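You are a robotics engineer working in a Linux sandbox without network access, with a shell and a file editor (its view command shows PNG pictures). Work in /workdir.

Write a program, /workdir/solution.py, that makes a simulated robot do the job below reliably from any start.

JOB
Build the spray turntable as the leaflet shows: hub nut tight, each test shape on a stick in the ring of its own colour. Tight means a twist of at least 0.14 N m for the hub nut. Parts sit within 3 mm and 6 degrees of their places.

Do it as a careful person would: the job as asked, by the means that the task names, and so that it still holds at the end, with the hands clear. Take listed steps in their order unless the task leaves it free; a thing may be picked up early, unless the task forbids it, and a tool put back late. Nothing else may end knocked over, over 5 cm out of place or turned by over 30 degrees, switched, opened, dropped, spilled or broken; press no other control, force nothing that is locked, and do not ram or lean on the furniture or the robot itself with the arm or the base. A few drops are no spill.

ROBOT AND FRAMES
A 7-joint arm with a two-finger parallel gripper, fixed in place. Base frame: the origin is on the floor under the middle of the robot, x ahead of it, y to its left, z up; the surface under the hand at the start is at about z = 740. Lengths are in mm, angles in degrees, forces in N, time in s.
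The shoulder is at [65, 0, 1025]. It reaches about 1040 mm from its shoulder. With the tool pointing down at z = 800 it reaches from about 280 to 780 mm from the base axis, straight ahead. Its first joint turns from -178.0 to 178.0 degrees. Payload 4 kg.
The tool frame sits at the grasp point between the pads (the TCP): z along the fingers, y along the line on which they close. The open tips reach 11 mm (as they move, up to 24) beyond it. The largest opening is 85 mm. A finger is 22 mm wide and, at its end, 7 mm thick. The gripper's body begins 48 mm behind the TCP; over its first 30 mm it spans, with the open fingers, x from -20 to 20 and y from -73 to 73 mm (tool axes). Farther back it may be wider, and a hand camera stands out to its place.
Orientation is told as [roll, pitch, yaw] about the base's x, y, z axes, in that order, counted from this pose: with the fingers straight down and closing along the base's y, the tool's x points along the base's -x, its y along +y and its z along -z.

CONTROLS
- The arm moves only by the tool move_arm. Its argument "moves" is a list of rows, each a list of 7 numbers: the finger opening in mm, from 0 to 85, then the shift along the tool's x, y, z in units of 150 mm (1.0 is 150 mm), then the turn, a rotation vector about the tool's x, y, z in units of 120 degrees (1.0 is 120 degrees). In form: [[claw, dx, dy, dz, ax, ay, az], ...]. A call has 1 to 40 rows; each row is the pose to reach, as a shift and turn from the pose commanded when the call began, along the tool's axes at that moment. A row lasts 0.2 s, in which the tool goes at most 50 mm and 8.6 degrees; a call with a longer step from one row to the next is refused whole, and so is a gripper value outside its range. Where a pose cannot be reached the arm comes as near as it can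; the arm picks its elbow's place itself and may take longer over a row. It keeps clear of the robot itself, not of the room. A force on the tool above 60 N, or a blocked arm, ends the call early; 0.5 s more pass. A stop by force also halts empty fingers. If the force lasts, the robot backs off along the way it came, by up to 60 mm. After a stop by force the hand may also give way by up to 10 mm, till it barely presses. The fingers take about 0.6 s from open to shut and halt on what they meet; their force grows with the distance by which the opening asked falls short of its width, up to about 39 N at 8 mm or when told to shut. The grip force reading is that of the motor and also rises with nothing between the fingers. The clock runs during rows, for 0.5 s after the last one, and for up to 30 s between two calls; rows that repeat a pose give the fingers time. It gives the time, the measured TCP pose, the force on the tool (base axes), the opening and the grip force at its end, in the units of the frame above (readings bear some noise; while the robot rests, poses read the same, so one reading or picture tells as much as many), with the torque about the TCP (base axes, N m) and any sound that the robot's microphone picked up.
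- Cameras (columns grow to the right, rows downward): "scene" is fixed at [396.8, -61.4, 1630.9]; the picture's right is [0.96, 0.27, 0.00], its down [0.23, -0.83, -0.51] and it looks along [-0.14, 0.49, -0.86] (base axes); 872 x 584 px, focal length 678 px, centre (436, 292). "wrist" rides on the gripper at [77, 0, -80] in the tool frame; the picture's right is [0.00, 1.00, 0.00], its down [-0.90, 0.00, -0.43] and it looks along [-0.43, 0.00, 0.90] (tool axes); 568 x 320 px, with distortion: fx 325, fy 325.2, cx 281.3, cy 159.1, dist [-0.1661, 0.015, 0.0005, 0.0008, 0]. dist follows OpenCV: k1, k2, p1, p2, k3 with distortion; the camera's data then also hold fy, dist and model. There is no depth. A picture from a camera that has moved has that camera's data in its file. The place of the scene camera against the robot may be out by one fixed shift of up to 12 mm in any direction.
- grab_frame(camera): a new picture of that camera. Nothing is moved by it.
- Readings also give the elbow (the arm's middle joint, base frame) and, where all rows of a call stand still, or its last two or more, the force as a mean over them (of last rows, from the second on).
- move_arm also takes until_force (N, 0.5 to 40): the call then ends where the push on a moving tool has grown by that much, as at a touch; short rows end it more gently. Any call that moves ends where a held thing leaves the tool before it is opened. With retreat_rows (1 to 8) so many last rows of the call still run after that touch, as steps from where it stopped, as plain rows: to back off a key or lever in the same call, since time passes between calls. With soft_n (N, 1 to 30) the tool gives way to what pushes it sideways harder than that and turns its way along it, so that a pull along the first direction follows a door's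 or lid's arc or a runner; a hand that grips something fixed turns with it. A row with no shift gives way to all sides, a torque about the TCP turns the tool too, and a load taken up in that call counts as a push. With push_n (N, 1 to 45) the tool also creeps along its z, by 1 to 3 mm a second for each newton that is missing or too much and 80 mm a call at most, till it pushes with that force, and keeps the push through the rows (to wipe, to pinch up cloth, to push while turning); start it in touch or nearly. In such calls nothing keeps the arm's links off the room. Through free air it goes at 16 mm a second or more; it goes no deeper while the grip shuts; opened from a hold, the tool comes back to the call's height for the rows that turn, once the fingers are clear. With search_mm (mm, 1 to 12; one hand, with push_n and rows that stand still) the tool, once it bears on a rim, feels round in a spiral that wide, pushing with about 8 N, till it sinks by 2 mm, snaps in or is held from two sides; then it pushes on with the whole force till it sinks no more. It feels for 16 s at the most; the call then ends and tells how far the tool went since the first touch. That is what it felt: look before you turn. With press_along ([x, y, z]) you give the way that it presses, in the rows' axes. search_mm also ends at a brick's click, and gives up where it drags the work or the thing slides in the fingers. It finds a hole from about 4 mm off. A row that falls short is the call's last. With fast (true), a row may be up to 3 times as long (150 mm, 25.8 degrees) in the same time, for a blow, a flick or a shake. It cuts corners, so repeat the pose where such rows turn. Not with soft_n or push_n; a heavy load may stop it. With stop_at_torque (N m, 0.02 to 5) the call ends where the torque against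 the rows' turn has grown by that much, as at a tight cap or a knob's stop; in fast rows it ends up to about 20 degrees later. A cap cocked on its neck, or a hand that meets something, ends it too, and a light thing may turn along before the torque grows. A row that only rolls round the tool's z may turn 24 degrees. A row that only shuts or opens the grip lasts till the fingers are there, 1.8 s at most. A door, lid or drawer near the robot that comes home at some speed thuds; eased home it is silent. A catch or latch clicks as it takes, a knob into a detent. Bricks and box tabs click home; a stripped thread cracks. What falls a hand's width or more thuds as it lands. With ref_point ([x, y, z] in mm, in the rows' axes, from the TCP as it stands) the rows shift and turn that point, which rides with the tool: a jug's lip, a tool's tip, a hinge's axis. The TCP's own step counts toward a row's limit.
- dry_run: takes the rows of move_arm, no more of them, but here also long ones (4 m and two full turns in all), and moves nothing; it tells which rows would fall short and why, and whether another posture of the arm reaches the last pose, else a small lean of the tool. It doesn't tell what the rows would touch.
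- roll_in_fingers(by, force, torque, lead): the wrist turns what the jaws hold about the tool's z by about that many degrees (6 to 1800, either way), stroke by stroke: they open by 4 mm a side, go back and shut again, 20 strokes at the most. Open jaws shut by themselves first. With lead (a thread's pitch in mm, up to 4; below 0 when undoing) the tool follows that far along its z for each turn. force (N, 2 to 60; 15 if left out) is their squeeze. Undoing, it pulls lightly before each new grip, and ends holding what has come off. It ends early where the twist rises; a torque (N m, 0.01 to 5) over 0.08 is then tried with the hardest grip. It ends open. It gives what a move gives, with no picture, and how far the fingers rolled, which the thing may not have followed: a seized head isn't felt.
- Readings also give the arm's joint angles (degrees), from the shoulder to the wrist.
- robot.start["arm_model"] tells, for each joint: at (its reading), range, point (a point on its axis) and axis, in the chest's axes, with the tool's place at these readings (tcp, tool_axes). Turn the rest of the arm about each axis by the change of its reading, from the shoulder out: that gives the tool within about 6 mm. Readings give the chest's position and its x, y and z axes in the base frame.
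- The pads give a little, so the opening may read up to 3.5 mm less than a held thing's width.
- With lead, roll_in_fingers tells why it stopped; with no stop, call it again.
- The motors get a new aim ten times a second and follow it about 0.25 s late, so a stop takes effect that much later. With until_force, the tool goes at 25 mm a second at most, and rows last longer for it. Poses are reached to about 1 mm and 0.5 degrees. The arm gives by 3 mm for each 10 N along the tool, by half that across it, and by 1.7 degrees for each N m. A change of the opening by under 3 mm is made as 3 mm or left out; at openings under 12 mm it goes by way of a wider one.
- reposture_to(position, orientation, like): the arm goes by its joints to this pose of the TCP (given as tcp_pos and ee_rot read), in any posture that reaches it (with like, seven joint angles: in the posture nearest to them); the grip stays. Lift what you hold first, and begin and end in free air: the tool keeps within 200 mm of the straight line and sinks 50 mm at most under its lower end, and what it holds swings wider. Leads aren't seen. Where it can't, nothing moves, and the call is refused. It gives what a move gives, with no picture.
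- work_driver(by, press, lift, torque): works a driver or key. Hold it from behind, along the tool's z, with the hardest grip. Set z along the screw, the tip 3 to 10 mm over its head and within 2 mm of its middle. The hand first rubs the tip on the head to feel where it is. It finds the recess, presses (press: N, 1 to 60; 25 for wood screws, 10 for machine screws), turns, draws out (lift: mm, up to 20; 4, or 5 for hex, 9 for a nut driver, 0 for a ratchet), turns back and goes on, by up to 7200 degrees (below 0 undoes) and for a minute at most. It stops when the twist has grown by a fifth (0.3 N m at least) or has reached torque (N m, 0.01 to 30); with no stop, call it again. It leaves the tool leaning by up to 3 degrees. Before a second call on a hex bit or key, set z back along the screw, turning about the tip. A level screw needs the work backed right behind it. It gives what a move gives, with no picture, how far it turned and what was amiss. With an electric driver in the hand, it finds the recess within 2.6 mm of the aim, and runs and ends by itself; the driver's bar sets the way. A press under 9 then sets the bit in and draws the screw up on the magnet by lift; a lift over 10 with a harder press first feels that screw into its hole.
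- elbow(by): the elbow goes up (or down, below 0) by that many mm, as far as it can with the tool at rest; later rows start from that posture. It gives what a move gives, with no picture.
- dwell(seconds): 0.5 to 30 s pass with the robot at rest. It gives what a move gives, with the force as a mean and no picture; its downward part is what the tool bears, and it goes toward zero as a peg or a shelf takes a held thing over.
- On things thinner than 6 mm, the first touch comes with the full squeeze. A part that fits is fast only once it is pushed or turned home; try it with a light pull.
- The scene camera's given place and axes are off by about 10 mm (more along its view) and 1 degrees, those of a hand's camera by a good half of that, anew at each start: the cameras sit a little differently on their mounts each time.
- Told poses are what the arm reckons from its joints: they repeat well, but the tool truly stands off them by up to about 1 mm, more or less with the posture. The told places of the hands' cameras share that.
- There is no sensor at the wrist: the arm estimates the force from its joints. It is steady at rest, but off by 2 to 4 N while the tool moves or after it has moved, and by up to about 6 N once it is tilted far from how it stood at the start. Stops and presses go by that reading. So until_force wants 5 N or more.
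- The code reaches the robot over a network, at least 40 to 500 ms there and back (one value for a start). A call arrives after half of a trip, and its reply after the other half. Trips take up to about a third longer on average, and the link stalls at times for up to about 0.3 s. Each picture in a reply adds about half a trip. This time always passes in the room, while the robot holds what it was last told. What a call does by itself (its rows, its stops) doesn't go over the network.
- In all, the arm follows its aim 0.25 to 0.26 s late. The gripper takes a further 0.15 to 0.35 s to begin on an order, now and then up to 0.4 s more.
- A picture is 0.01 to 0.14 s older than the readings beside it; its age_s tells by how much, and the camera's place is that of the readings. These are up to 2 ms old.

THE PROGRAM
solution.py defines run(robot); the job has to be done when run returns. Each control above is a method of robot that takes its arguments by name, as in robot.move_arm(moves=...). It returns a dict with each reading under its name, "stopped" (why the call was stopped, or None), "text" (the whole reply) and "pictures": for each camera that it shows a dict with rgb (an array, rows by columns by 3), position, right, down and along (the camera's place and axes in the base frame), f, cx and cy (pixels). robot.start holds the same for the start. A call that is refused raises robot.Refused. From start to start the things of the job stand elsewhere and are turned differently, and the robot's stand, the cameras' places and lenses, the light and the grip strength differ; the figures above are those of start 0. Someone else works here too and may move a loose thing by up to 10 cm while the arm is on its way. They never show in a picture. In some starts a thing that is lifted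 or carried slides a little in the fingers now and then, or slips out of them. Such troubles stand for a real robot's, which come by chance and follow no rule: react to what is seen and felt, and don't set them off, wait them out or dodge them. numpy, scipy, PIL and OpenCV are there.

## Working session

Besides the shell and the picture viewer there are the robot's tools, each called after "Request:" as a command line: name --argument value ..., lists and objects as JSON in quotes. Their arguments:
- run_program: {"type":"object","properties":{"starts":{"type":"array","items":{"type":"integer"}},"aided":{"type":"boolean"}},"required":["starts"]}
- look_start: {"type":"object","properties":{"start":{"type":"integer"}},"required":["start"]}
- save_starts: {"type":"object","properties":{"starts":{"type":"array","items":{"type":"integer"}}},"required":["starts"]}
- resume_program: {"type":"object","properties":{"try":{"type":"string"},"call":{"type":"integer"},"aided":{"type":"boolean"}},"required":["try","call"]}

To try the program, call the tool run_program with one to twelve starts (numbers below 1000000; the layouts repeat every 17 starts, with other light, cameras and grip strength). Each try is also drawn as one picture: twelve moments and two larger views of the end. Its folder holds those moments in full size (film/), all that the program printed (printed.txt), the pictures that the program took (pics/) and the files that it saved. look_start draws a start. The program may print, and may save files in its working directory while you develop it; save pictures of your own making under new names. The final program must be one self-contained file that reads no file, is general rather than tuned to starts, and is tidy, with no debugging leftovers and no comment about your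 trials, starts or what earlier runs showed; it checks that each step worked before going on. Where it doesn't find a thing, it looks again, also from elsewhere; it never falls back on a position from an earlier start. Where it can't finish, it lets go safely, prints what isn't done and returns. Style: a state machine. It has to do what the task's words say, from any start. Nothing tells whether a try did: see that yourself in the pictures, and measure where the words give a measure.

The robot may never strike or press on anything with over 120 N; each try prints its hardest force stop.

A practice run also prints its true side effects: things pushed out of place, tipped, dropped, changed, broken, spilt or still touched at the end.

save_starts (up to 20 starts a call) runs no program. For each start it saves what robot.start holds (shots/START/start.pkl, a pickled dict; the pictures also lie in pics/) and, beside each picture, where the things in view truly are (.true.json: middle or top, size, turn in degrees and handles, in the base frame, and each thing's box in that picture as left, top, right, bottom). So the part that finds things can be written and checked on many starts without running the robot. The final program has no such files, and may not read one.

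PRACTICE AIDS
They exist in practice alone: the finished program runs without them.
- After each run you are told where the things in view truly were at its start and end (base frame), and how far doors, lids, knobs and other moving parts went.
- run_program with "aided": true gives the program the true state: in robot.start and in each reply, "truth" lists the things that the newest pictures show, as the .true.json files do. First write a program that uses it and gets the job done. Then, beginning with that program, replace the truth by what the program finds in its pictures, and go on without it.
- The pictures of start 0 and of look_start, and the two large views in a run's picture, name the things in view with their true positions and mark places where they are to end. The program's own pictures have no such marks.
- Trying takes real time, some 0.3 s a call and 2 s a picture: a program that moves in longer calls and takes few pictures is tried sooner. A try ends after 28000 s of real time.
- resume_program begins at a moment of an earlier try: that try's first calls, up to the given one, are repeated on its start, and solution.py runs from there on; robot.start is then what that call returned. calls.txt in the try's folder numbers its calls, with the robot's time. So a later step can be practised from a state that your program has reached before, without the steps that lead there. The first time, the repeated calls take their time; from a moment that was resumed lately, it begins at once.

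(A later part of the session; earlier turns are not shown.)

```bash
cd /workdir; cat src/e_world.py src/f_find.py
```

```text
# ---------------------------------------------------------------- room to move

class Relief:
    """The height of everything round a centre, from convex solids and single points, grown sideways by a margin.
    Below the level roof, a second relief, the cellar, holds instead."""
    SIZE = 1100
    roof, cellar = -np.inf, None

    def __init__(self, centre, solids, points=np.zeros((0, 3)), margin=0.0):
        self.corner = centre[:2] - self.SIZE * CELL / 2
        heights = np.full((self.SIZE, self.SIZE), TABLE, np.float32)
        heights[self.cells(points)] = points[:, 2]
        heights = cv2.dilate(heights, np.ones((3, 3)))
        drawn = np.full_like(heights, TABLE)
        for solid in sorted(solids, key=lambda s: s[:, 2].max()):
            hull = cv2.convexHull(np.int32(np.round(16 * (solid[:, :2] - self.corner) / CELL)))
            cv2.fillConvexPoly(drawn, hull, float(solid[:, 2].max()), shift=4)
        self.heights = cv2.dilate(np.maximum(heights, drawn), np.uint8(np.abs(offsets(margin, CELL)) <= margin))

    def cells(self, points):
        return tuple(np.clip(np.round((points[:, :2] - self.corner) / CELL).astype(int), 0, self.SIZE - 1).T[::-1])

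    def under(self, points):
        heights = self.heights[self.cells(points)]
        return np.where(points[:, 2] < self.roof, self.cellar.under(points), heights) if self.cellar else heights

    def gap(self, points):
        """The least height of the points above what is under them."""
        return (points[:, 2] - self.under(points)).min()


def view_pose(target, direction, distance, yaw):
    """The tool pose that puts the wrist camera at a distance and direction from a target, looking at it."""
    T = turn(yaw * Z) @ DOWN
    T = swing((T @ WRIST_CAMERA)[:3, 2], -direction) @ T
    return shift(target + distance * direction - spot(T @ WRIST_CAMERA)) @ T


def heading(azimuth, lean):
    return (turn(azimuth * Z) @ turn(lean * Y))[:3, 2]


def raised(tool, z):
    """The pose lifted to a height, and drawn toward the robot as far as its reach demands."""
    tool = shift(max(0.0, z - tool[2, 3]) * Z) @ tool
    w = wrist_of(tool) - SHOULDER
    excess = norm(w[:2]) - np.sqrt(max(728.0 ** 2 - w[2] ** 2, 0))
    return shift(-max(excess, 0) * unit(flat(w))) @ tool


HEIGHTS = (830, 860, 880, 897, 912, 930, 950, 980, 1060)


def route(start, end, points, tight, wide):
    """Poses that lead from start to end within reach: clear of the tight relief near the ends, else well above the wide one."""
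    def clear(T):
        near = min(norm((spot(T) - spot(stop))[:2]) for stop in (start, end)) < 40
        return wide.gap(put(T, points)) > 15 or (near and tight.gap(put(T, points)) > least)

    def free(*stops):
        return all((reachable(T) or norm(wrist_of(T) - wrist_of(start)) < leeway) and clear(T)
                   for leg in pairwise(stops) for T in between(*leg, 15, straight=False))

    def above(stop):
        return [stop] + [raised(stop, z) for z in HEIGHTS if z > stop[2, 3] and free(stop, raised(stop, z))]

    least = min(4.0, *(tight.gap(put(T, points)) - 0.5 for T in (start, end)))
    leeway = 0 if reachable(start) else 100
    outward = unit(flat(spot(start) + spot(end)) - 2 * flat(SHOULDER))
    home = shift(flat(SHOULDER) + 430 * outward + 1030 * Z) @ turn((bearing_of(outward) - 180) * Z) @ DOWN
    pairs = sorted(product(above(start), above(end)), key=lambda pair: sorted((T[2, 3] for T in pair), reverse=True))
    for via, (up, down) in product(([], [home]), pairs):
        if free(up, *via, down):
            return [T for leg in pairwise([start, up, *via, down, end]) for T in between(*leg, straight=False) + [leg[1]]]
    return None


# ---------------------------------------------------------------- choosing a grasp

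STANDOFF = 45.0
PLAY = 12.0
YAWS = [turn(yaw * Z) for yaw in range(0, 360, 15)]


@dataclass
class Plan:
    """How a part is to be held (its pose in the tool's frame) and where it is to go."""
    grip: Grip
    held: np.ndarray
    goal: np.ndarray


def backed(tool, distance=STANDOFF):
    return tool @ shift(-distance * Z)


def strain(tool):
    """How awkward a pose is: its lean, and a little for its yaw away from the wrist's middle."""
    lean, yaw = lean_and_yaw(tool)
    return norm(lean) + 0.05 * abs(wrap(yaw - bearing_of(wrist_of(tool) - SHOULDER) + 180))


def covered(grip, held):
    x, _, z = put(held, grip.contact).T
    tip = tip_reach(grip.width)
    inside = (np.abs(x) < 11 - grip.bite) & (z < tip - grip.bite) & (z > tip - 35)
    return inside.mean() >= grip.share and abs(put(held, grip.hold)[1]) < 1.5


def pinches(kind, pose):
    """Level grips on a part as it lies, between extreme points that face each other well enough not to slip."""
    for axis in circle(1) @ pose[:3, :3]:
        ends = kind.points[np.argsort(kind.points @ axis)[[0, -1]]]
        skew = angle_between(ends[1] - ends[0], axis)
        if skew < 22:
            yield Grip((ends[1] - ends[0]) @ axis, ends.mean(0), ends, 1.0, [axis], penalty=30 + 3 * skew, bite=3.5)


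def grasps(kind, pose, seating, failed):
    """The grips and tool poses that could take a part, each with a cost; those like the failed ones cost more."""
    if kind.round and tilt_of(pose) > 3:
        pose = pose @ turn((bearing_of(pose[2, :2])) * Z)
    for grip in kind.grips + ([] if seating or kind.round else list(pinches(kind, pose))):
        for axis, tilt in product(grip.axes, range(-180, 180, 5)):
            side = turn((bearing_of(axis) - 90) * Z) @ turn((90 - angle_between(axis, Z)) * X)
            tool = pose @ shift(grip.hold) @ side @ turn(tilt * Y) @ DOWN
            if (not seating or abs(tilt) <= grip.seating_tilt) and tool[2, 2] < -0.3 and abs(tool[2, 1]) < 0.45:
                depth = max(8, put(inv(tool) @ pose, grip.contact)[:, 2].max() + 5 if len(grip.contact) == 2 else 0)
                tool = tool @ shift((depth - tip_reach(grip.width)) * Z)
                likeness = sum(np.exp(-(norm(turn_of(inv(tool) @ T)) / 25) ** 2) for T in failed)
                yield strain(tool) + grip.penalty + 30 * likeness, grip, tool


def plan_move(kind, pose, choices, goals, escape, rise, here, there):
    """A plan that takes a part with one of the grasps, by way of the escape, to one of the goals, or None.
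    The hand stays clear of the reliefs here and there, and leans as little as it can at both ends."""
    def effort(choice):
        cost, _, tool = choice
        leans = np.degrees(np.arccos(np.clip(-np.array([pose[2, :3], *ups]) @ pose[:3, :3].T @ tool[:3, 2], -1, 1)))
        return cost + leans[1:].min() + (leans[0] ** 2 + leans[1:].min() ** 2) / 90

    def lifted(tool, relief):
        return shift(max(0.0, grip.clearance - relief.gap(put(tool, points))) * Z) @ tool

    def workable(tool, relief, *ways):
        poses = [backed(tool, distance) for distance in (0, 15, 30, STANDOFF)] + [shift(way) @ tool for way in ways]
        return all(relief.gap(put(T, points)) > grip.clearance - 0.5 for T in poses) and all(map(reachable, poses))

    ups, away = [goal[2, :3] for goal in goals], (escape, escape + 25 * Z, escape + 50 * Z)
    for _, grip, tool in sorted(choices, key=effort):
        points = hand_points(grip.width, min(grip.width + PLAY, 85))
        tool = lifted(tool, here)
        first = inv(tool) @ pose
        if not (covered(grip, first) and workable(tool, here, *away)):
            continue
        for goal in sorted((goal for goal in goals if reachable(goal @ inv(first))), key=lambda goal: strain(goal @ inv(first))):
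            held = inv(lifted(goal @ inv(first), there)) @ goal
            if covered(grip, held) and workable(goal @ inv(held), there, rise * Z) and workable(pose @ inv(held), here, *away):
                return Plan(grip, held, goal)
    return None


# ---------------------------------------------------------------- finding things

def find_foot(view):
    """Where the dark foot stands on the brown board, or None."""
    cell = 5
    points = level_grid(np.eye(4), (-900, -900), (1300, 1300), BOARD_TOP + 6, cell)
    rgb, seen = view.sample(points)
    wood, light = brown(rgb) * seen, rgb.mean(-1)
    around = ring_mean(wood, 82, 125, cell)
    surround = ring_mean(wood * light, 82, 125, cell) / (around + 1e-3)
    darker = ramp(ring_mean(light, 15, 60, cell) / (surround + 1), 1.05, 0.88)
    score = around * darker * ring_mean(seen * (1 - wood), 15, 60, cell) * (norm(points[..., :2]) < 950)
    if score.max() < 0.6:
        return None
    return points.reshape(-1, 3)[score.argmax()] - 6 * Z


def board_frame(views, foot):
    """The frame of the board that lies under the foot, with x to the right and y away from the robot."""
    def cover(frame):
        samples = [view.sample(level_grid(frame, -BOARD_HALF, BOARD_HALF, BOARD_TOP, 12)) for view in views]
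        return sum(np.sum(seen * (brown(rgb) - 0.2)) for rgb, seen in samples)

    return max((shift(foot) @ turn((bearing_of(foot) - 90 + a) * Z) @ shift(-10 * Y) for a in range(-75, 76)), key=cover)


def remove_cast(view):
    """Sets the camera's gains so that the picture is grey in the main."""
    shades = np.log(view.raw.reshape(-1, 3) + 4.0)
    view.camera.gains = np.exp(-np.median(shades - shades.mean(1, keepdims=True), 0))
    view.refresh()


def learn_colours(view, board):
    """Sets the camera's gains so that the board has its standard colour."""
    rgb, seen = view.sample(level_grid(board, (-300, -160), (300, 150), BOARD_TOP, 6))
    view.camera.gains = view.camera.gains * BOARD_COLOUR / np.median(rgb[seen], 0)
    view.refresh()


def sightings(cue, views, z, count, least=0.1):
    """The likeliest places at the level z by a cue, each turned the way that the thing seems to lie."""
    found = []
    for view in views:
        points, rgb, steep = view.plan(z)
        score, angle = cue(rgb)
        score, angle = np.float32(score * steep), np.broadcast_to(angle, score.shape)
        peaks = (score == cv2.dilate(score, np.ones((21, 21)))) & (score > least)
        found += zip(score[peaks], points[peaks], angle[peaks])
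    places = []
    for _, point, angle in sorted(found, key=lambda f: -f[0]):
        if len(places) < count and all(norm(point - spot(T)) > 20 for T in places):
            places.append(shift(point) @ turn(angle * Z))
    return places


def rested(kind, T, place, level):
    """The part in the attitude T with its middle over a place and its lowest point on a level."""
    T = shift(flat(place - put(T, kind.middle))) @ T
    return shift((level - put(T, kind.points)[:, 2].min()) * Z) @ T


def resting_poses(kind, place, level):
    attitudes = [turn(yaw * Z) @ turn(pitch * Y) @ turn(roll * X) for roll, pitch in kind.rests
                 for yaw in ((0,) if kind.round and not pitch else (0, 180))]
    return [rested(kind, place @ T, spot(place), level) for T in attitudes]


def views_on(views, point, count=4):
    """The views that show a point most steeply."""
    showing = [view for view in views if view.shows(view.pixels(point[None]))[0]]
    return sorted(showing or views, key=lambda view: -unit(spot(view.pose) - point)[2])[:count]


def settled(kind, T, surface):
    """The pose stood upright or laid flat on a surface, as far as that is all but the same."""
    normal, middle, axis = surface[:3, 2], put(T, kind.middle), T[:3, 2]
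    for direction in (normal, -normal, axis - normal * (axis @ normal)):
        level = turn_about(middle, turn_of(swing(axis, direction))) @ T
        if norm(put(level, kind.points) - put(T, kind.points)).max() < 1.2:
            height = put(inv(surface) @ level, kind.points)[:, 2].min()
            return shift(-height * normal) @ level if abs(height) < 2.2 else level
    return T


def thin_wood(view):
    """How much each pixel looks like part of a thin rod of light wood."""
    def disc(size):
        return cv2.getStructuringElement(cv2.MORPH_ELLIPSE, (size, size))

    rgb = view.smooth
    orange = rgb[..., 0] - rgb[..., 2]
    share = (rgb[..., 1] - rgb[..., 2]) / np.maximum(orange, 1) - 0.2 * ramp(rgb[..., 0], 215, 245)
    ridge = cv2.morphologyEx(np.maximum(orange, 40), cv2.MORPH_TOPHAT, disc(19))
    wood = ramp(ridge, 2, 25) * ramp(share, 0.2, 0.35) * ramp(share, 0.85, 0.75) * ramp(vividness(rgb), 0.65, 0.55)
    return cv2.morphologyEx(np.float32(wood), cv2.MORPH_OPEN, disc(3))


def rods(views, board, level):
    """First guesses for each of the likeliest sticks in any attitude above a level: lines along which all views show wood."""
    def woodiness(points):
        pixels = [view.pixels(points) for view in views]
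        seen = [view.shows(p) for view, p in zip(views, pixels)]
        wood = [map_coordinates(image, [p[..., 1], p[..., 0]], order=0) for image, p in zip(images, pixels)]
        return sum(s * w for s, w in zip(seen, wood)) / (sum(seen) + 0.7)

    images = [thin_wood(view) for view in views]
    points = np.stack([level_grid(board, (-620, -200), (620, 340), level + z, 5) for z in (0, 6, 13, 21, 32)]).reshape(-1, 3)
    score = woodiness(points)
    ways = np.array([heading(a, lean) for lean in range(0, 91, 10) for a in np.linspace(0, 360, 1 + int(0.4 * lean), endpoint=False)])
    lines = ways[:, None, None] * (np.arange(-24, 25, 6)[:, None] + np.linspace(-28, 28, 15))[..., None]
    for _ in range(12):
        seed = points[score.argmax()]
        tried = (points[norm(points - seed) < 9][:, None, None, None] + lines).reshape(-1, 15, 3)
        tried = tried[(tried[:, [0, -1], 2] > level - 4).all(1)]
        line = tried[woodiness(tried).mean(1).argmax()]
        for point in np.vstack([line[::2], seed]):
            score[norm(points - point) < 13] = 0
        yield [shift(a - 2 * unit(b - a)) @ swing(Z + 1e-6 * X, b - a) for a, b in (line[[0, -1]], line[[-1, 0]])] + [
            shift(flat(line[7]) + level * Z)]


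def candidate(kind, views, starts):
    """How well the views bear out a part in or near one of these poses, and its pose there."""
    near = views_on(views, put(starts[0], kind.middle))
    T = best_fit(kind, near, starts, (8, 8, 8, 10, 10, 10))
    return agreement(kind, near, T) - 0.15 / len(near), T


def candidates(kind, views, board, level):
    """The same for the likeliest places on a level."""
    if kind is STICK:
        return [candidate(kind, views, starts) for starts in rods(views, board, level)]
    places = sightings(kind.cue, views, level + min(kind.points[:, 2].max(), 13), 4)
    return [candidate(kind, views, resting_poses(kind, place, level)) for place in places]


def best_of(found):
    return max([(0.58, None)] + found, key=lambda f: f[0])[1]


def find_leaflet(views, board):
    """The frame of the leaflet's bottom edge behind the board, or None."""
    def bottom(x, y, grown):
        return (np.abs(x) < 210 + grown) & (y > -grown) & (y < 12)

    def cue(rgb):
        return patch_cue(np.log(np.clip(rgb.min(-1), 90, 220)), bottom, 222, bearing_of(board[:2, 0]) + np.arange(-12, 12.1, 1.5))

    places = sightings(cue, views_on(views, put(board, 210 * Y), 3), TABLE, 12, 0.15)
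    return next((T for T in places if 180 < spot(inv(board) @ T)[1] < 400), None)


def leaflet_solids(frame, half_width):
    """A sheet that stands on the frame's x axis and leans back toward its y."""
    return [put(frame, box((-half_width, 0.57 * z, 0), (half_width, 0.57 * z + 200, z + 8))) for z in range(0, 270, 8)]


def find_clutter(views, board, known):
    """Points on top of whatever stands round the board: every place where no view shows the bare table."""
    points = level_grid(board, (-900, -185), (900, 900), TABLE + 3, 3)
    bare = Relief(spot(board), known, margin=14).under(points.reshape(-1, 3)).reshape(points.shape[:2]) > TABLE
    for view in views:
        rgb, seen = view.sample(points)
        bare |= binary_opening(seen & (vividness(rgb) < 0.22) & (np.abs(rgb.mean(-1) - 125) < 55), np.ones((4, 4)))
    return points[binary_opening(~bare, np.ones((3, 3)))] + 75 * Z
```

```bash
cd /workdir; cat src/g_cell.py
```

```text
# ---------------------------------------------------------------- the workplace

@dataclass(eq=False)
class Part:
    name: str
    kind: Kind
    colour: str = None
    pose: np.ndarray = None
    moved: bool = False
    done: bool = False
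    tries: int = 0
    failed: list = field(default_factory=list)
    mirages: list = field(default_factory=list)

    def solids(self):
        return [] if self.pose is None else [put(self.pose, solid) for solid in self.kind.solids]

    def middle(self):
        return put(self.pose, self.kind.middle)

    def lowest(self):
        return put(self.pose, self.kind.points)[:, 2].min()


SEAT_HEIGHTS = {BEARING: 17.0, PLATTER: 29.0, WASHER: 66.5, NUT: 70.0}
HOLE_DEPTH, SHAPE_ON_STICK = 11.3, 66.6


class Workplace:
    """What is known of the things on the table, and the arm's ways of looking and moving among them."""

    def __init__(self, robot):
        self.robot, self.arm = robot, Arm(robot)
        self.scene, self.wrist = Camera("scene"), Camera("wrist")
        self.foot = Part("foot", FOOT)
        self.bearing, self.platter = Part("thrust bearing", BEARING), Part("platter", PLATTER)
        self.washer, self.nut = Part("washer", WASHER), Part("hub nut", NUT)
        self.sticks = {colour: Part(f"stick for the {colour} ring", STICK, colour) for colour in RINGS}
        self.shapes = {colour: Part(f"{colour} shape", SHAPES[colour], colour) for colour in RINGS}
        self.parts = [self.bearing, self.platter, self.washer, self.nut, *self.sticks.values(), *self.shapes.values()]
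        self.board = self.leaflet = self.clutter = None
        self.load = self.held = None

    def due(self):
        return next((part for part in self.parts if not part.done), None)

    def seat(self, part):
        """Where a part belongs, given where its carrier stands now."""
        if part.kind in SEAT_HEIGHTS:
            return shift(spot(self.foot.pose) + SEAT_HEIGHTS[part.kind] * Z)
        ring = RINGS[part.colour]
        hole = self.platter.pose @ shift(ring - HOLE_DEPTH * Z)
        return hole if part.kind is STICK else hole @ shift(SHAPE_ON_STICK * Z) @ turn((bearing_of(ring) + 90) * Z)

    def overhang(self, colour):
        """How far a shape's centre of mass stands beside the foot of its stick, as the platter is never quite level."""
        return flat(put(self.seat(self.shapes[colour]), SHAPE_MASS_CENTRE) - spot(self.seat(self.sticks[colour])))

    def on_carrier(self, part):
        return self.platter.pose is not None and self.is_at(part, self.seat(part), 22, 25)

    def guesses(self, part):
        """Other poses that a part may have, near where it is thought to be."""
        if not self.on_carrier(part):
            place = shift(part.middle()) @ turn(bearing_of(part.pose[:2, 2 * part.kind.round]) * Z)
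            end_over_end = part.pose @ turn_about(part.kind.solids[0][:, 2].max() / 2 * Z, 180 * X)
            return [end_over_end] + resting_poses(part.kind, place, TABLE + 3 if part.lowest() < BOARD_TOP + 15 else part.lowest())
        seat = self.seat(part)
        pivot = spot(self.seat(self.sticks[part.colour]) if part.colour else seat)
        return [seat, shift(8 * Z) @ seat] + [turn_about(pivot, lean) @ seat for lean in circle(9, count=6)]

    def settle_pose(self, part):
        """Lets a part's measured pose rest on the surface that it is nearly on."""
        on_platter = self.platter.done and part.lowest() > self.platter.pose[2, 3]
        surface = self.platter.pose @ shift(14 * Z) if on_platter else shift((TABLE if part.lowest() < TABLE + 3 else BOARD_TOP) * Z)
        part.pose = settled(part.kind, part.pose, surface)

    def escape(self, part):
        """The shift that takes a part out from under the platter's rim."""
        if not self.platter.done or part.lowest() > self.platter.pose[2, 3]:
            return 0 * Z
        return max(0.0, 104 - self.distance_from_spindle(part)) * unit(flat(part.middle() - spot(self.foot.pose))) + 1.5 * Z

    def distance_from_spindle(self, part):
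        return norm(flat(put(part.pose, part.kind.bulk) - spot(self.foot.pose))).min()

    def carrier(self):
        return self.platter if self.platter.done else self.foot

    def carry_along(self, before):
        """Lets the seated parts follow their carrier, which was in the pose before."""
        carrier = self.carrier()
        for part in self.parts:
            if part.done and part is not carrier:
                part.pose = carrier.pose @ inv(before) @ part.pose
        self.foot.pose = moved_to(self.foot.pose, flat(carrier.middle()) + self.foot.pose[2, 3] * Z)

    def measure_carrier(self, views):
        before = self.carrier().pose
        seen = self.measure(self.carrier(), views, freedom=(4, 4, 1, 1, 1, 8) if self.platter.done else (5, 5, 0, 0, 0, 0))
        self.carry_along(before)
        return seen

    def is_at(self, part, pose, distance, angle):
        off = angle_between(part.pose[:3, 2], pose[:3, 2]) if part.kind.round else norm(turn_of(inv(pose) @ part.pose))
        return norm(part.middle() - put(pose, part.kind.middle)) < distance and off < angle

    def fixed_solids(self):
        leaflet = leaflet_solids(self.board @ shift((0, 185, -6)), 340) if self.leaflet is None else leaflet_solids(self.leaflet, 215)
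        return [put(self.board, solid) for solid in BOARD.solids + FIXTURES] + leaflet

    def relief(self, margin, without=None, with_disc=False):
        """All that stands about but the load and one part. The platter's top is drawn with its slope."""
        solids = self.fixed_solids()
        if self.clutter is None:
            return Relief(spot(self.board), solids + [box((-2000, -2000, TABLE), (2000, 2000, TABLE + 88))], margin=margin)
        present = [part for part in self.parts if part not in (without, self.load) and part.pose is not None]
        solids += [put(self.foot.pose, solid) for solid in FOOT.solids + SPINDLE]
        solids += [solid for part in present for solid in part.solids()[part is self.platter:]]
        tops = [put(self.platter.pose, PLATTER_TOP)] if with_disc or self.platter in present else []
        relief = Relief(spot(self.board), solids, np.vstack([self.clutter] + tops), margin)
        if tops and self.platter.done:
            relief.roof = self.platter.lowest() - 2
            relief.cellar = Relief(spot(self.board), [s for s in solids if s[:, 2].min() < relief.roof], self.clutter, margin)
        return relief

    def moving_points(self):
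        hand = hand_points(self.arm.width)
        return hand if self.load is None else np.vstack([hand, put(self.held, self.load.kind.bulk)])

    def go(self, choices, clearance=0.0):
        """Moves to the first of the poses that has a safe way to it, and returns it; None if there is none."""
        self.arm.lift_elbow()
        points, tight, wide = self.moving_points(), self.relief(3), self.relief(12)
        free = (pose for pose in choices if reachable(pose) and (not clearance or wide.gap(put(pose, points)) > clearance))
        for pose in islice(free, 12):
            way = route(self.arm.aim, pose, points, tight, wide)
            if way and self.arm.follow(way):
                return pose
            require(not (way and self.arm.reply["stopped"]), "the arm was stopped on its way")
        return None

    def snap(self, camera=None):
        camera = camera or self.wrist
        reply = self.robot.grab_frame(camera=camera.name)
        view = View(camera, reply["pictures"][camera.name], self.arm.tool, self.arm.width)
        dev_view(view, reply)  #DEV
        return view

    def look_down(self, u, v, distance=390):
        """A view from high above a place on the board, or none if the arm cannot get there."""
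        target, yaw = put(self.board, np.array([u, v, 0.0])), bearing_of(self.board[:2, 1]) - 180
        poses = (view_pose(target, heading(bearing_of(target - SHOULDER) + aside, -lean), distance, yaw)
                 for lean, aside in product(sorted(range(-36, 49, 6), key=abs), (0, 45, 90)))
        return [] if self.go(poses, 20) is None else [self.snap()]

    def look_under(self, azimuth):
        """A slanting view under the platter's rim, or none if the arm cannot get there."""
        target = spot(self.foot.pose)
        out = bearing_of(target - SHOULDER)
        poses = [view_pose(target, heading(out + azimuth + aside, lean), 360, out - 180 + turned)
                 for lean, aside, turned in product((50, 40), (0, 20, -20), (0, 45, -45, 90, -90))]
        return [] if self.go(poses, 20) is None else [self.snap()]

    def look_round(self, target, distance=190, part=None):
        """Close views of a place, from directions as different as the arm's reach and a free sight of the part allow."""
        yaw = bearing_of(target - SHOULDER) - 180
        poses = [view_pose(target, heading(azimuth, lean), distance + more, yaw + turned) for more, azimuth, lean, turned
                 in product((0, 50), range(0, 360, 30), (20, 38), (0, 45, -45, 90, -90))]
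        views, others = [], self.relief(0, part)
        points = put(part.pose, part.kind.points[::23]) + 6 * Z if part else (target + 100 * Z)[None]

        def cost(tool):
            way = spot(tool @ WRIST_CAMERA) - target
            novelty = min([55] + [angle_between(way, spot(view.pose) - target) for view in views])
            rays = points + np.linspace(0.05, 0.6, 12)[:, None, None] * way
            hidden = np.mean([others.under(ray) > ray[:, 2] for ray in rays], 0) > 0
            return 0.5 * strain(tool) + 0.4 * norm(way) + 0.03 * norm(turn_of(inv(self.arm.aim) @ tool)) + 80 * hidden.mean() - novelty

        while len(views) < 3 and self.go(sorted(poses, key=cost), 12) is not None:
            views.append(self.snap())
        require(len(views) > 1, "the camera cannot get near")
        return views

    def mask(self, views, part, level=None):
        """Hides the other parts that may stand in front of this one."""
        level = max(part.lowest() + 1, part.middle()[2] - 10) if level is None else level
        solids = [solid for other in self.parts if other is not part for solid in other.solids() if solid[:, 2].mean() > level]
        for view in views:
            view.hide(solids)

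    def measure(self, part, views, starts=(), freedom=(6, 6, 6, 10, 10, 10)):
        """Updates a part's pose if every view that has it in sight shows it near where it was, and tells whether they do."""
        self.mask(views, part)
        pose = best_fit(part.kind, views, [part.pose, *starts], freedom)
        scores = [agreement(part.kind, [view], pose) for view in views if len(Match(view, pose, part.kind, 3.0).weights) > 18]
        dev_measure(self, part, views, pose, scores)  #DEV
        if len(scores) < 2 or min(scores) < 0.38 or np.mean(scores) < 0.55:
            return False
        part.pose = pose
        return True

    def free_spot(self, part):
        """A clear place on the board where the hand can work easily."""
        places = level_grid(self.board, 70 - BOARD_HALF, BOARD_HALF - 50, BOARD_TOP, 10).reshape(-1, 3)
        places = places[norm(places - spot(self.foot.pose)) > 135 + part.kind.radius]
        places = places[np.argsort(np.abs(norm((places - SHOULDER)[:, :2]) - 470) + 0.3 * norm(places - spot(self.foot.pose)))]
        for room in (50, 30, 12):
            clear = self.relief(part.kind.radius + room, part).under(places) < BOARD_TOP + 2
            if clear.any():
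                return places[clear][0]
        raise Trouble("there is no room on the board")
```

```bash
cd /workdir; cat src/h_job.py
```

```text
# ---------------------------------------------------------------- the job

TWIST, PITCH = 0.26, 1.25


class Job(Workplace):
    """The state machine. Each state is a method that returns the next state; Trouble leads to recover."""
    MOST_TRIES = 12
    SURVEY = [(u, 100) for u in (-390, -130, 130, 390)] + [(u, -70) for u in (390, 130, -130, -390)]

    def __init__(self, robot):
        super().__init__(robot)
        self.part = self.plan = self.views = None
        self.seating = self.nut_tight = False
        self.surveys = self.troubles = 0

    def run(self):
        state = self.orient
        state = dev_resume(self, state)  #DEV
        while state:
            dev_state(self, state)  #DEV
            try:
                state = state()
            except (Trouble, self.robot.Refused) as trouble:
                print(f"{self.part.name if self.part else 'Start'}: {trouble}")
                dev_log('TROUBLE', trouble)  #DEV
                self.troubles += 1
                state = None if state == self.finish else self.recover if self.troubles < 30 else self.finish
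        missing = [part.name for part in self.parts if not part.done]
        print("Not done: " + ", ".join(missing) if missing else "The turntable is built.")

    # ---- finding things

    def orient(self):
        """Finds the board with the scene camera, moving the arm aside if it is in the way."""
        view = self.snap(self.scene)
        remove_cast(view)
        foot = find_foot(view)
        if foot is None:
            aside = turn((40 if bearing_of(spot(self.arm.aim)) < 60 else -70) * Z) @ raised(self.arm.aim, 1100)
            self.arm.follow(between(self.arm.aim, raised(self.arm.aim, 1100)) + between(raised(self.arm.aim, 1100), aside))
            raise Trouble("the foot is not in sight")
        self.board = board_frame([view], foot)
        return self.survey

    def survey(self):
        """Views the foot from all sides and the table from above; these views also calibrate the wrist camera."""
        views = self.look_down(*((0, 0), (-60, 30), (60, -30))[self.troubles % 3], 400)
        require(views, "the camera cannot get over the foot")
        learn_colours(views[0], self.board)
        foot = find_foot(views[0])
        require(foot is not None, "the wrist camera does not see the foot")
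        self.board = moved_to(self.board, foot) @ shift(-10 * Y)
        out = bearing_of(foot - SHOULDER)
        for azimuth, lean, distance in ((0, 25, 300), (80, 25, 230), (80, -10, 280), (-80, -10, 280), (-80, 25, 230)):
            poses = [view_pose(foot + 8 * Z, heading(out + azimuth, lean - less), distance, out + azimuth - 180) for less in (0, 10, 20)]
            if self.go(poses, 10) is not None:
                views.append(self.snap())
        above = [view for place in self.SURVEY for view in self.look_down(*place)]
        self.foot.pose = calibrate(views + views_on(above, foot, 6), shift(foot))
        for view in views + above:
            view.refresh()
        self.board = fit(BOARD, above, board_frame(above, spot(self.foot.pose)), (10, 10, 0, 0, 0, 4), (15, 8, 4, 3))
        require(min(agreement(FOOT, views, self.foot.pose), agreement(BOARD, above, self.board)) > 0.55, "the views do not agree")
        self.leaflet = find_leaflet(above, self.board)
        self.take_stock(above + views[:1])
        return self.choose

    def take_stock(self, views):
        """Looks for every part that is not yet in its place, and for what else stands about."""
        loose = [part for part in dict.fromkeys([self.platter] + self.parts) if not part.done]
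        holes = [self.board @ hole for hole in RACK_HOLES]
        for part in loose:
            part.pose = None
        for part in reversed(loose):
            if part.kind is STICK:
                self.find_in_rack(part, views, holes)
        for part in loose:
            if part.pose is None:
                self.find(part, views)
        for view in views:
            view.hide([])
        self.clutter = find_clutter(views, self.board, self.fixed_solids() + [s for part in self.parts for s in part.solids()])
        dev_stock(self, views)  #DEV

    def find_in_rack(self, stick, views, holes):
        """Takes the last of the holes that shows a stick, so that a stray one is left for the next step."""
        self.mask(views, stick, TABLE)
        while holes and stick.pose is None:
            near = views_on(views, spot(holes[-1]) + 40 * Z)
            hole = holes.pop()
            pose = best_fit(STICK, near, [hole] + [hole @ turn(lean) for lean in circle(11, count=8)], (2, 2, 0.5, 3, 3, 0))
            stick.pose = pose if agreement(STICK, near, pose) > 0.55 else None

    def find(self, part, views):
        """Looks for a part on the board and the table and, once it has been moved, on the turntable too."""
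        self.mask(views, part, TABLE)
        found = candidates(part.kind, views, self.board, BOARD_TOP)
        if part.moved:
            level = self.platter.pose[2, 3] + 14 if self.platter.done else BOARD_TOP + 12
            self.mask(views, part, level + 5)
            found += candidates(part.kind, views, self.board, level)
            part.pose = self.seat(part)
            found.append(candidate(part.kind, views, self.guesses(part)))
        part.pose = best_of([(score - 0.12 * sum(norm(put(T, part.kind.middle) - p) < 15 for p in part.mirages), T) for score, T in found])

    def find_carrier(self, views):
        """Finds the turntable again, in case someone has moved it."""
        carrier, before = self.carrier(), self.carrier().pose
        if carrier is self.platter:
            pose = best_of(candidates(PLATTER, views, self.board, before[2, 3]))
        else:
            places = [moved_to(before, place) for place in map(find_foot, views) if place is not None]
            fits = [fit(FOOT, views_on(views, spot(T)), T, (20, 20, 0, 0, 0, 0), (18, 12, 8, 4, 2)) for T in [before] + places]
            pose = best_of([(agreement(FOOT, views_on(views, spot(T)), T), T) for T in fits])
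        if pose is not None:
            carrier.pose = pose
            self.carry_along(before)

    def search(self):
        """Looks over the table again, each time from other places."""
        spread, forward = ((1, 0), (0.8, -55), (1.35, 45))[self.surveys % 3]
        self.surveys += 1
        self.arm.grip(85)
        views = [view for u, v in self.SURVEY for view in self.look_down(spread * u, v + forward)]
        if self.platter.done:
            views += [view for azimuth in (-90, -150, 150, 90) for view in self.look_under(azimuth)]
        require(views, "the camera cannot get over the table")
        self.board = fit(BOARD, views, self.board, (30, 30, 0, 0, 0, 4), (30, 15, 8, 4, 3))
        self.find_carrier(views)
        for colour in RINGS:
            for part in (self.shapes[colour], self.sticks[colour]):
                if part.done and (part.kind is not STICK or not self.shapes[colour].done):
                    self.mask(views, part)
                    part.done = agreement(part.kind, views_on(views, part.middle()), part.pose) > 0.4
                    dev_log('  still', part.name, agreement(part.kind, views_on(views, part.middle()), part.pose))  #DEV
        self.take_stock(views)
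        return self.choose

    def choose(self):
        """Takes up the first step of the leaflet that is not done, after any part that lies where the platter is to go."""
        self.part = self.due()
        if self.part is None:
            return self.review
        if self.part is self.platter:
            loose = (part for part in self.parts[2:] if part.pose is not None and part.tries < 3)
            self.part = next((part for part in loose if self.distance_from_spindle(part) < 102), self.platter)
        if self.part.tries >= self.MOST_TRIES:
            return self.finish
        self.part.tries += 1
        return self.search if self.part.pose is None else self.examine

    def examine(self):
        """Measures the part from close by, and for a shape the stick that is to carry it."""
        part = self.part
        if part is self.due() and not part.kind.round and not self.on_carrier(part):
            stick = self.sticks[part.colour]
            stick.done = self.measure(stick, self.look_round(stick.middle() + 15 * Z), self.guesses(stick), (3, 3, 0.3, 4, 4, 0))
            if not stick.done:
                return self.search
        self.views = self.look_round(part.middle(), 260 if part is self.platter else 190, part)
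        if not self.measure(part, self.views, self.guesses(part), (8, 8, 8, 10, 10, 10)):
            part.mirages.append(part.middle())
            return self.search
        self.settle_pose(part)
        part.done = self.on_carrier(part) and self.is_seated(part)
        return self.choose if part.done else self.plan_step

    # ---- moving a part

    def staging_poses(self, part):
        """Sets of poses on a free spot of the board: upright and facing the robot as it will when seated, just upright,
        rolled part of the way and let go a little above the board if need be, or else as the part lies now."""
        place, seat = self.free_spot(part), self.seat(part)
        facing = turn((bearing_of(seat[:2, 0]) + bearing_of(place - SHOULDER) - bearing_of(spot(seat) - SHOULDER)) * Z)
        yield [rested(part.kind, yaw @ facing, place, BOARD_TOP) for yaw in YAWS[-4:] + YAWS[:5]]
        yield [rested(part.kind, yaw, place, BOARD_TOP) for yaw in YAWS]
        for roll, drop in part.kind.halfway:
            if roll < tilt_of(part.pose) - 25:
                yield [rested(part.kind, yaw @ turn(side * roll * X), place, BOARD_TOP + drop) for yaw in YAWS for side in (1, -1)]
        yield [rested(part.kind, yaw @ part.pose, place, BOARD_TOP) for yaw in YAWS]

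    def plan_step(self):
        """Plans to seat the part or, if no grasp allows that, to put it on the board in a better pose first."""
        part, kind = self.part, self.part.kind
        reliefs = [self.relief(margin, part, kind is PLATTER) for margin in (8, 3)]
        there = self.relief(3, part)
        seats = [self.seat(part) @ shift(2.5 * Z * (kind is WASHER)) @ yaw for yaw in (YAWS if kind.round else YAWS[:1])]
        for goals in chain([seats] if part is self.due() else [], self.staging_poses(part)):
            self.seating = goals is seats
            choices = list(grasps(kind, part.pose, self.seating, part.failed))
            for here in reliefs:
                self.plan = plan_move(kind, part.pose, choices, goals, self.escape(part), self.rise(), here, there)
                if self.plan:
                    dev_plan(self)  #DEV
                    return self.pick
        raise Trouble("no grasp reaches it")

    def rise(self):
        return 12 + self.part.kind.entry * self.seating

    def pick(self):
        """Hovers, sees that the part is still there, grips it and lifts it."""
        part, grip, arm = self.part, self.plan.grip, self.arm
        arm.grip(grip.width + PLAY)
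        require(self.go([backed(part.pose @ inv(self.plan.held))]) is not None, "there is no way to it")
        if not self.measure(part, self.views + [self.snap()], freedom=(2, 2, 2, 3, 3, 3)):
            return self.search
        self.settle_pose(part)
        part.moved = True
        require(arm.feel(part.pose @ inv(self.plan.held), force=12) < 2, "the fingers met something")
        width = arm.grip(grip.width - 12)
        dev_log('  width', width)  #DEV
        require(-4.5 < width - grip.width < 2, "the fingers did not get hold of it")
        self.load, self.held = part, self.centred(inv(arm.tool) @ part.pose)
        if self.seating and self.on_carrier(part) and not part.kind.round:
            return self.straighten
        if self.seating and part is self.nut and self.is_at(part, shift(4 * Z) @ self.seat(part), 6, 6):
            return self.tighten
        free = shift(self.escape(part)) @ arm.aim
        lifted = shift((13 + part.kind.entry if self.on_carrier(part) else 25) * Z) @ free
        require(arm.follow(between(arm.aim, free, 8) + between(free, lifted, 12)), "it could not be lifted")
        return self.carry

    def centred(self, held):
        """The pose in the hand once the pads have squared and centred the part."""
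        across = self.plan.held[1, :3]
        hold = put(held, self.plan.grip.hold)
        return shift(hold * (1, 0, 1)) @ swing(held[:3, :3] @ across, Y) @ shift(-hold) @ held

    def carry(self):
        """Takes the part to just above its goal, and sees that it is still held and that its carrier has not been moved."""
        arm, carrier = self.arm, self.carrier()
        require(self.go([shift(self.rise() * Z) @ self.plan.goal @ inv(self.held)]) is not None, "there is no way to its place")
        require(abs(arm.width - self.plan.grip.width) < 4, "it has left the fingers")
        view, self.part.pose, source = self.snap(), arm.tool @ self.held, self.part.pose
        dev_hand(self, view)  #DEV
        self.mask([view], carrier)
        self.part.pose = source
        in_sight = len(Match(view, carrier.pose, carrier.kind, 3.0).weights) > 30
        dev_log('  carrier %.2f' % agreement(carrier.kind, [view], carrier.pose), len(Match(view, carrier.pose, carrier.kind, 3.0).weights))  #DEV
        require(not (self.seating and in_sight) or agreement(carrier.kind, [view], carrier.pose) > 0.35, "the turntable has moved")
        return self.insert if self.seating else self.set_down

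    def set_down(self):
        self.arm.feel(self.plan.goal @ inv(self.held), 3)
        self.let_go()
        return self.choose

    def insert(self):
        """Lowers the part over or into its carrier; where it meets a rim, it feels round for the hole."""
        part, arm, goal = self.part, self.arm, self.plan.goal
        if not part.kind.round:
            goal = moved_to(goal, put(self.sticks[part.colour].pose, SHAPE_ON_STICK * Z))
        end = goal @ shift((7 if part is self.nut else 1 if part.colour else 0) * Z) @ inv(self.held)
        axis = goal[:3, 2]
        arm.line(shift(axis * (axis @ (spot(arm.aim) - spot(end)))) @ end)
        for offset in np.vstack([0 * Z, circle(1.2, count=6), circle(2.4, count=10)]):
            if offset.any():
                arm.follow([shift(4 * axis) @ arm.aim, shift(offset + (left + 4) * axis) @ end], free=False)
            left = arm.feel(shift(offset) @ end, 3)
            dev_log('  insert', offset, 'left %.1f' % left, arm.reply['wrist_force'], spot(arm.tool) - spot(shift(offset) @ end))  #DEV
            if left < (2.5 if part is self.nut else 7):
                return self.after_insert()
        raise Trouble("it does not go in")

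    def after_insert(self):
        part = self.part
        if part.kind.round:
            return {NUT: self.tighten, STICK: self.turn_platter}.get(part.kind, self.release)
        tail_downhill = self.overhang(part.colour) @ self.plan.goal[:3, 0] < -3.5
        return self.straighten if tail_downhill else self.balance

    def tighten(self):
        """Screws the nut down a turn at a time, following it with the hand, until the twist has been reached twice."""
        arm, nut = self.arm, self.nut
        place, lowest = spot(arm.aim), spot(self.seat(nut) @ inv(self.held))[2]
        self.load, stops = None, 0
        for _ in range(12):
            arm.take(self.robot.roll_in_fingers(by=360, force=20, torque=TWIST, lead=PITCH))
            dev_log('  roll', arm.reply['stopped'], arm.reply.get('fingers rolled'), spot(arm.tool) - place, arm.width, arm.reply.get('sound'))  #DEV
            stops = stops + 1 if "torque" in (arm.reply["stopped"] or "") else 0
            turns = arm.reply.get("fingers rolled", 0) / 360
            arm.restart()
            arm.grip(self.plan.grip.width + 8)
            if stops == 2:
                break
            place = flat(place) + max(lowest, place[2] - PITCH * turns) * Z
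            arm.line(moved_to(swing(arm.aim[:3, 2], -Z) @ arm.aim, place), free=False)
        self.nut_tight = stops == 2
        nut.pose = self.seat(nut)
        arm.line(backed(arm.aim))
        return self.inspect

    def wanted_yaw(self):
        """The platter's turn as in the leaflet, or the nearest one at which the hand can serve every ring."""
        for extra in sorted(range(-45, 46, 3), key=abs):
            yaw = bearing_of(self.board[:2, 0]) + extra
            rings = [put(shift(spot(self.foot.pose)) @ turn(yaw * Z), ring + 137 * Z) for ring in RINGS.values()]
            if all(reachable(shift(p) @ turn((bearing_of(p - SHOULDER) - 180) * Z) @ DOWN) for p in rings):
                return yaw
        return bearing_of(self.platter.pose[:2, 0])

    def turn_platter(self):
        """With the first stick as a crank, turns the platter to where it is wanted."""
        arm, axis = self.arm, shift(spot(self.foot.pose))
        angle = wrap(self.wanted_yaw() - bearing_of(self.platter.pose[:2, 0]))
        if abs(angle) > 3 and not any(stick.done for stick in self.sticks.values()):
            stick = spot(arm.aim @ self.held)
            turns = [axis @ turn(a * Z) @ inv(axis) for a in np.linspace(0, angle, int(abs(angle) / 6) + 2)]
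            poses = [shift(put(T, stick) - stick + 1.5 * Z) @ arm.aim for T in turns]
            if all(reachable(T) for T in poses):
                require(arm.follow(poses + [shift(-1.5 * Z) @ poses[-1]], free=False), "the platter does not turn")
                self.platter.pose = turns[-1] @ self.platter.pose
        return self.settle

    def settle(self):
        """A stick sits loosely, so it is set against the side of its hole that the shape will overhang."""
        arm, aside = self.arm, 0.35 * self.overhang(self.part.colour)
        arm.follow([shift(k * aside) @ arm.aim for k in (0.5, 1, 1)] + [shift(aside - 1.4 * Z) @ arm.aim], free=False)
        return self.release

    def straighten(self):
        """Rocks a shape past upright, which drives the foot of its stick against the overhung side of the hole."""
        part, arm = self.part, self.arm
        way, end = unit(self.overhang(part.colour)), shift(Z) @ self.plan.goal @ inv(self.held)
        back = turn_about(spot(self.seat(self.sticks[part.colour])), 8.5 * np.cross(way, Z))
        arm.follow([T for leg in pairwise([arm.aim, end, back @ end, shift(way) @ end]) for T in between(*leg, 1.5)], free=False)
        return self.balance

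    def balance(self):
        """A shape is heavier at its tail, so it is set down forward on its pin and nose first."""
        arm = self.arm
        nose, side = self.plan.goal[:3, :2].T
        dipped = shift(1.1 * nose) @ turn_about(put(arm.aim @ self.held, 11.6 * Z), 2.5 * side) @ arm.aim
        arm.follow([shift(-depth * Z) @ dipped for depth in (0, 0.6, 1.6, 2.6, 2.6)], free=False)
        return self.release

    def let_go(self):
        """Opens in two steps, so as not to jolt the part, and draws the hand back."""
        arm = self.arm
        self.load.pose, self.load = arm.tool @ self.held, None
        width = arm.width
        arm.grip(width + 4.5)
        arm.grip(width + PLAY + 2)
        arm.line(backed(arm.aim, 10), 5)
        arm.line(backed(arm.aim, STANDOFF - 10))

    def release(self):
        self.let_go()
        return self.inspect

    # ---- checking

    def is_seated(self, part):
        """Whether a part sits well; the more tries it has cost, the more of the allowed 3 mm and 6 degrees it may use."""
        if part.kind in (BEARING, WASHER):
            return self.is_at(part, self.seat(part), 2.8, 10)
        patience = min(part.tries, 6) / 6
        return self.is_at(part, self.seat(part), 2.0 + 0.8 * patience, 4.0 + 1.5 * patience) and (part is not self.nut or self.nut_tight)

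    def check(self, parts):
        """Measures the carrier and these parts on it, and notes which of them are done. Tells whether all were seen."""
        self.arm.grip(85)
        top = put(self.foot.pose, (90 if not parts[0].kind.round else 20 if parts[0] is self.bearing else 60) * Z)
        views = self.look_round(top, 220 if parts[0] is self.bearing else 250)
        all_seen = parts[0] is self.platter or self.measure_carrier(views)
        for part in parts:
            seen = self.measure(part, views, self.guesses(part))
            part.done = seen and self.is_seated(part)
            all_seen &= seen
            dev_log('  seat', part.name, part.done, part.middle() - put(self.seat(part), part.kind.middle), turn_of(inv(self.seat(part)) @ part.pose))  #DEV
        return all_seen

    def inspect(self):
        """Checks the part just seated; after a shape, the other shapes too."""
        return self.choose if self.check([self.part] + [shape for shape in self.shapes.values() if shape.done]) else self.search

    def review(self):
        """Sees that the shapes still stand after a while."""
        self.robot.dwell(seconds=20)
        self.check(list(self.shapes.values()))
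        return self.finish if all(part.done for part in self.parts) else self.choose

    def recover(self):
        """Frees the hand, putting what it holds back where it came from, and takes stock anew."""
        arm, load, self.load = self.arm, self.load, None
        arm.restart()
        if self.clutter is None:
            return self.orient
        if self.plan and self.part and self.part.pose is not None:
            self.part.failed.append(self.part.pose @ inv(self.plan.held))
        if load and abs(arm.width - self.plan.grip.width) < 4:
            self.load, end = load, load.pose @ inv(self.held)
            over_goal = norm(flat(spot(arm.aim @ self.held) - spot(self.plan.goal))) < 15
            arm.line(shift(max(15, over_goal * ((self.plan.goal @ inv(self.held))[2, 3] + self.rise() - arm.aim[2, 3])) * Z) @ arm.aim)
            if self.go([shift(25 * Z) @ end]) is not None:
                arm.feel(end, 3)
            self.let_go()
        else:
            arm.grip(arm.width + PLAY)
            arm.line(backed(arm.aim, 25))
        self.plan = None
        return self.search

    def finish(self):
        """Leaves the hand open and well above the work."""
        if self.board is not None:
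            self.go([raised(self.arm.aim, z) for z in (1020, 980, 940)])
        self.arm.grip(85)
        return None


def run(robot):
    Job(robot).run()
```

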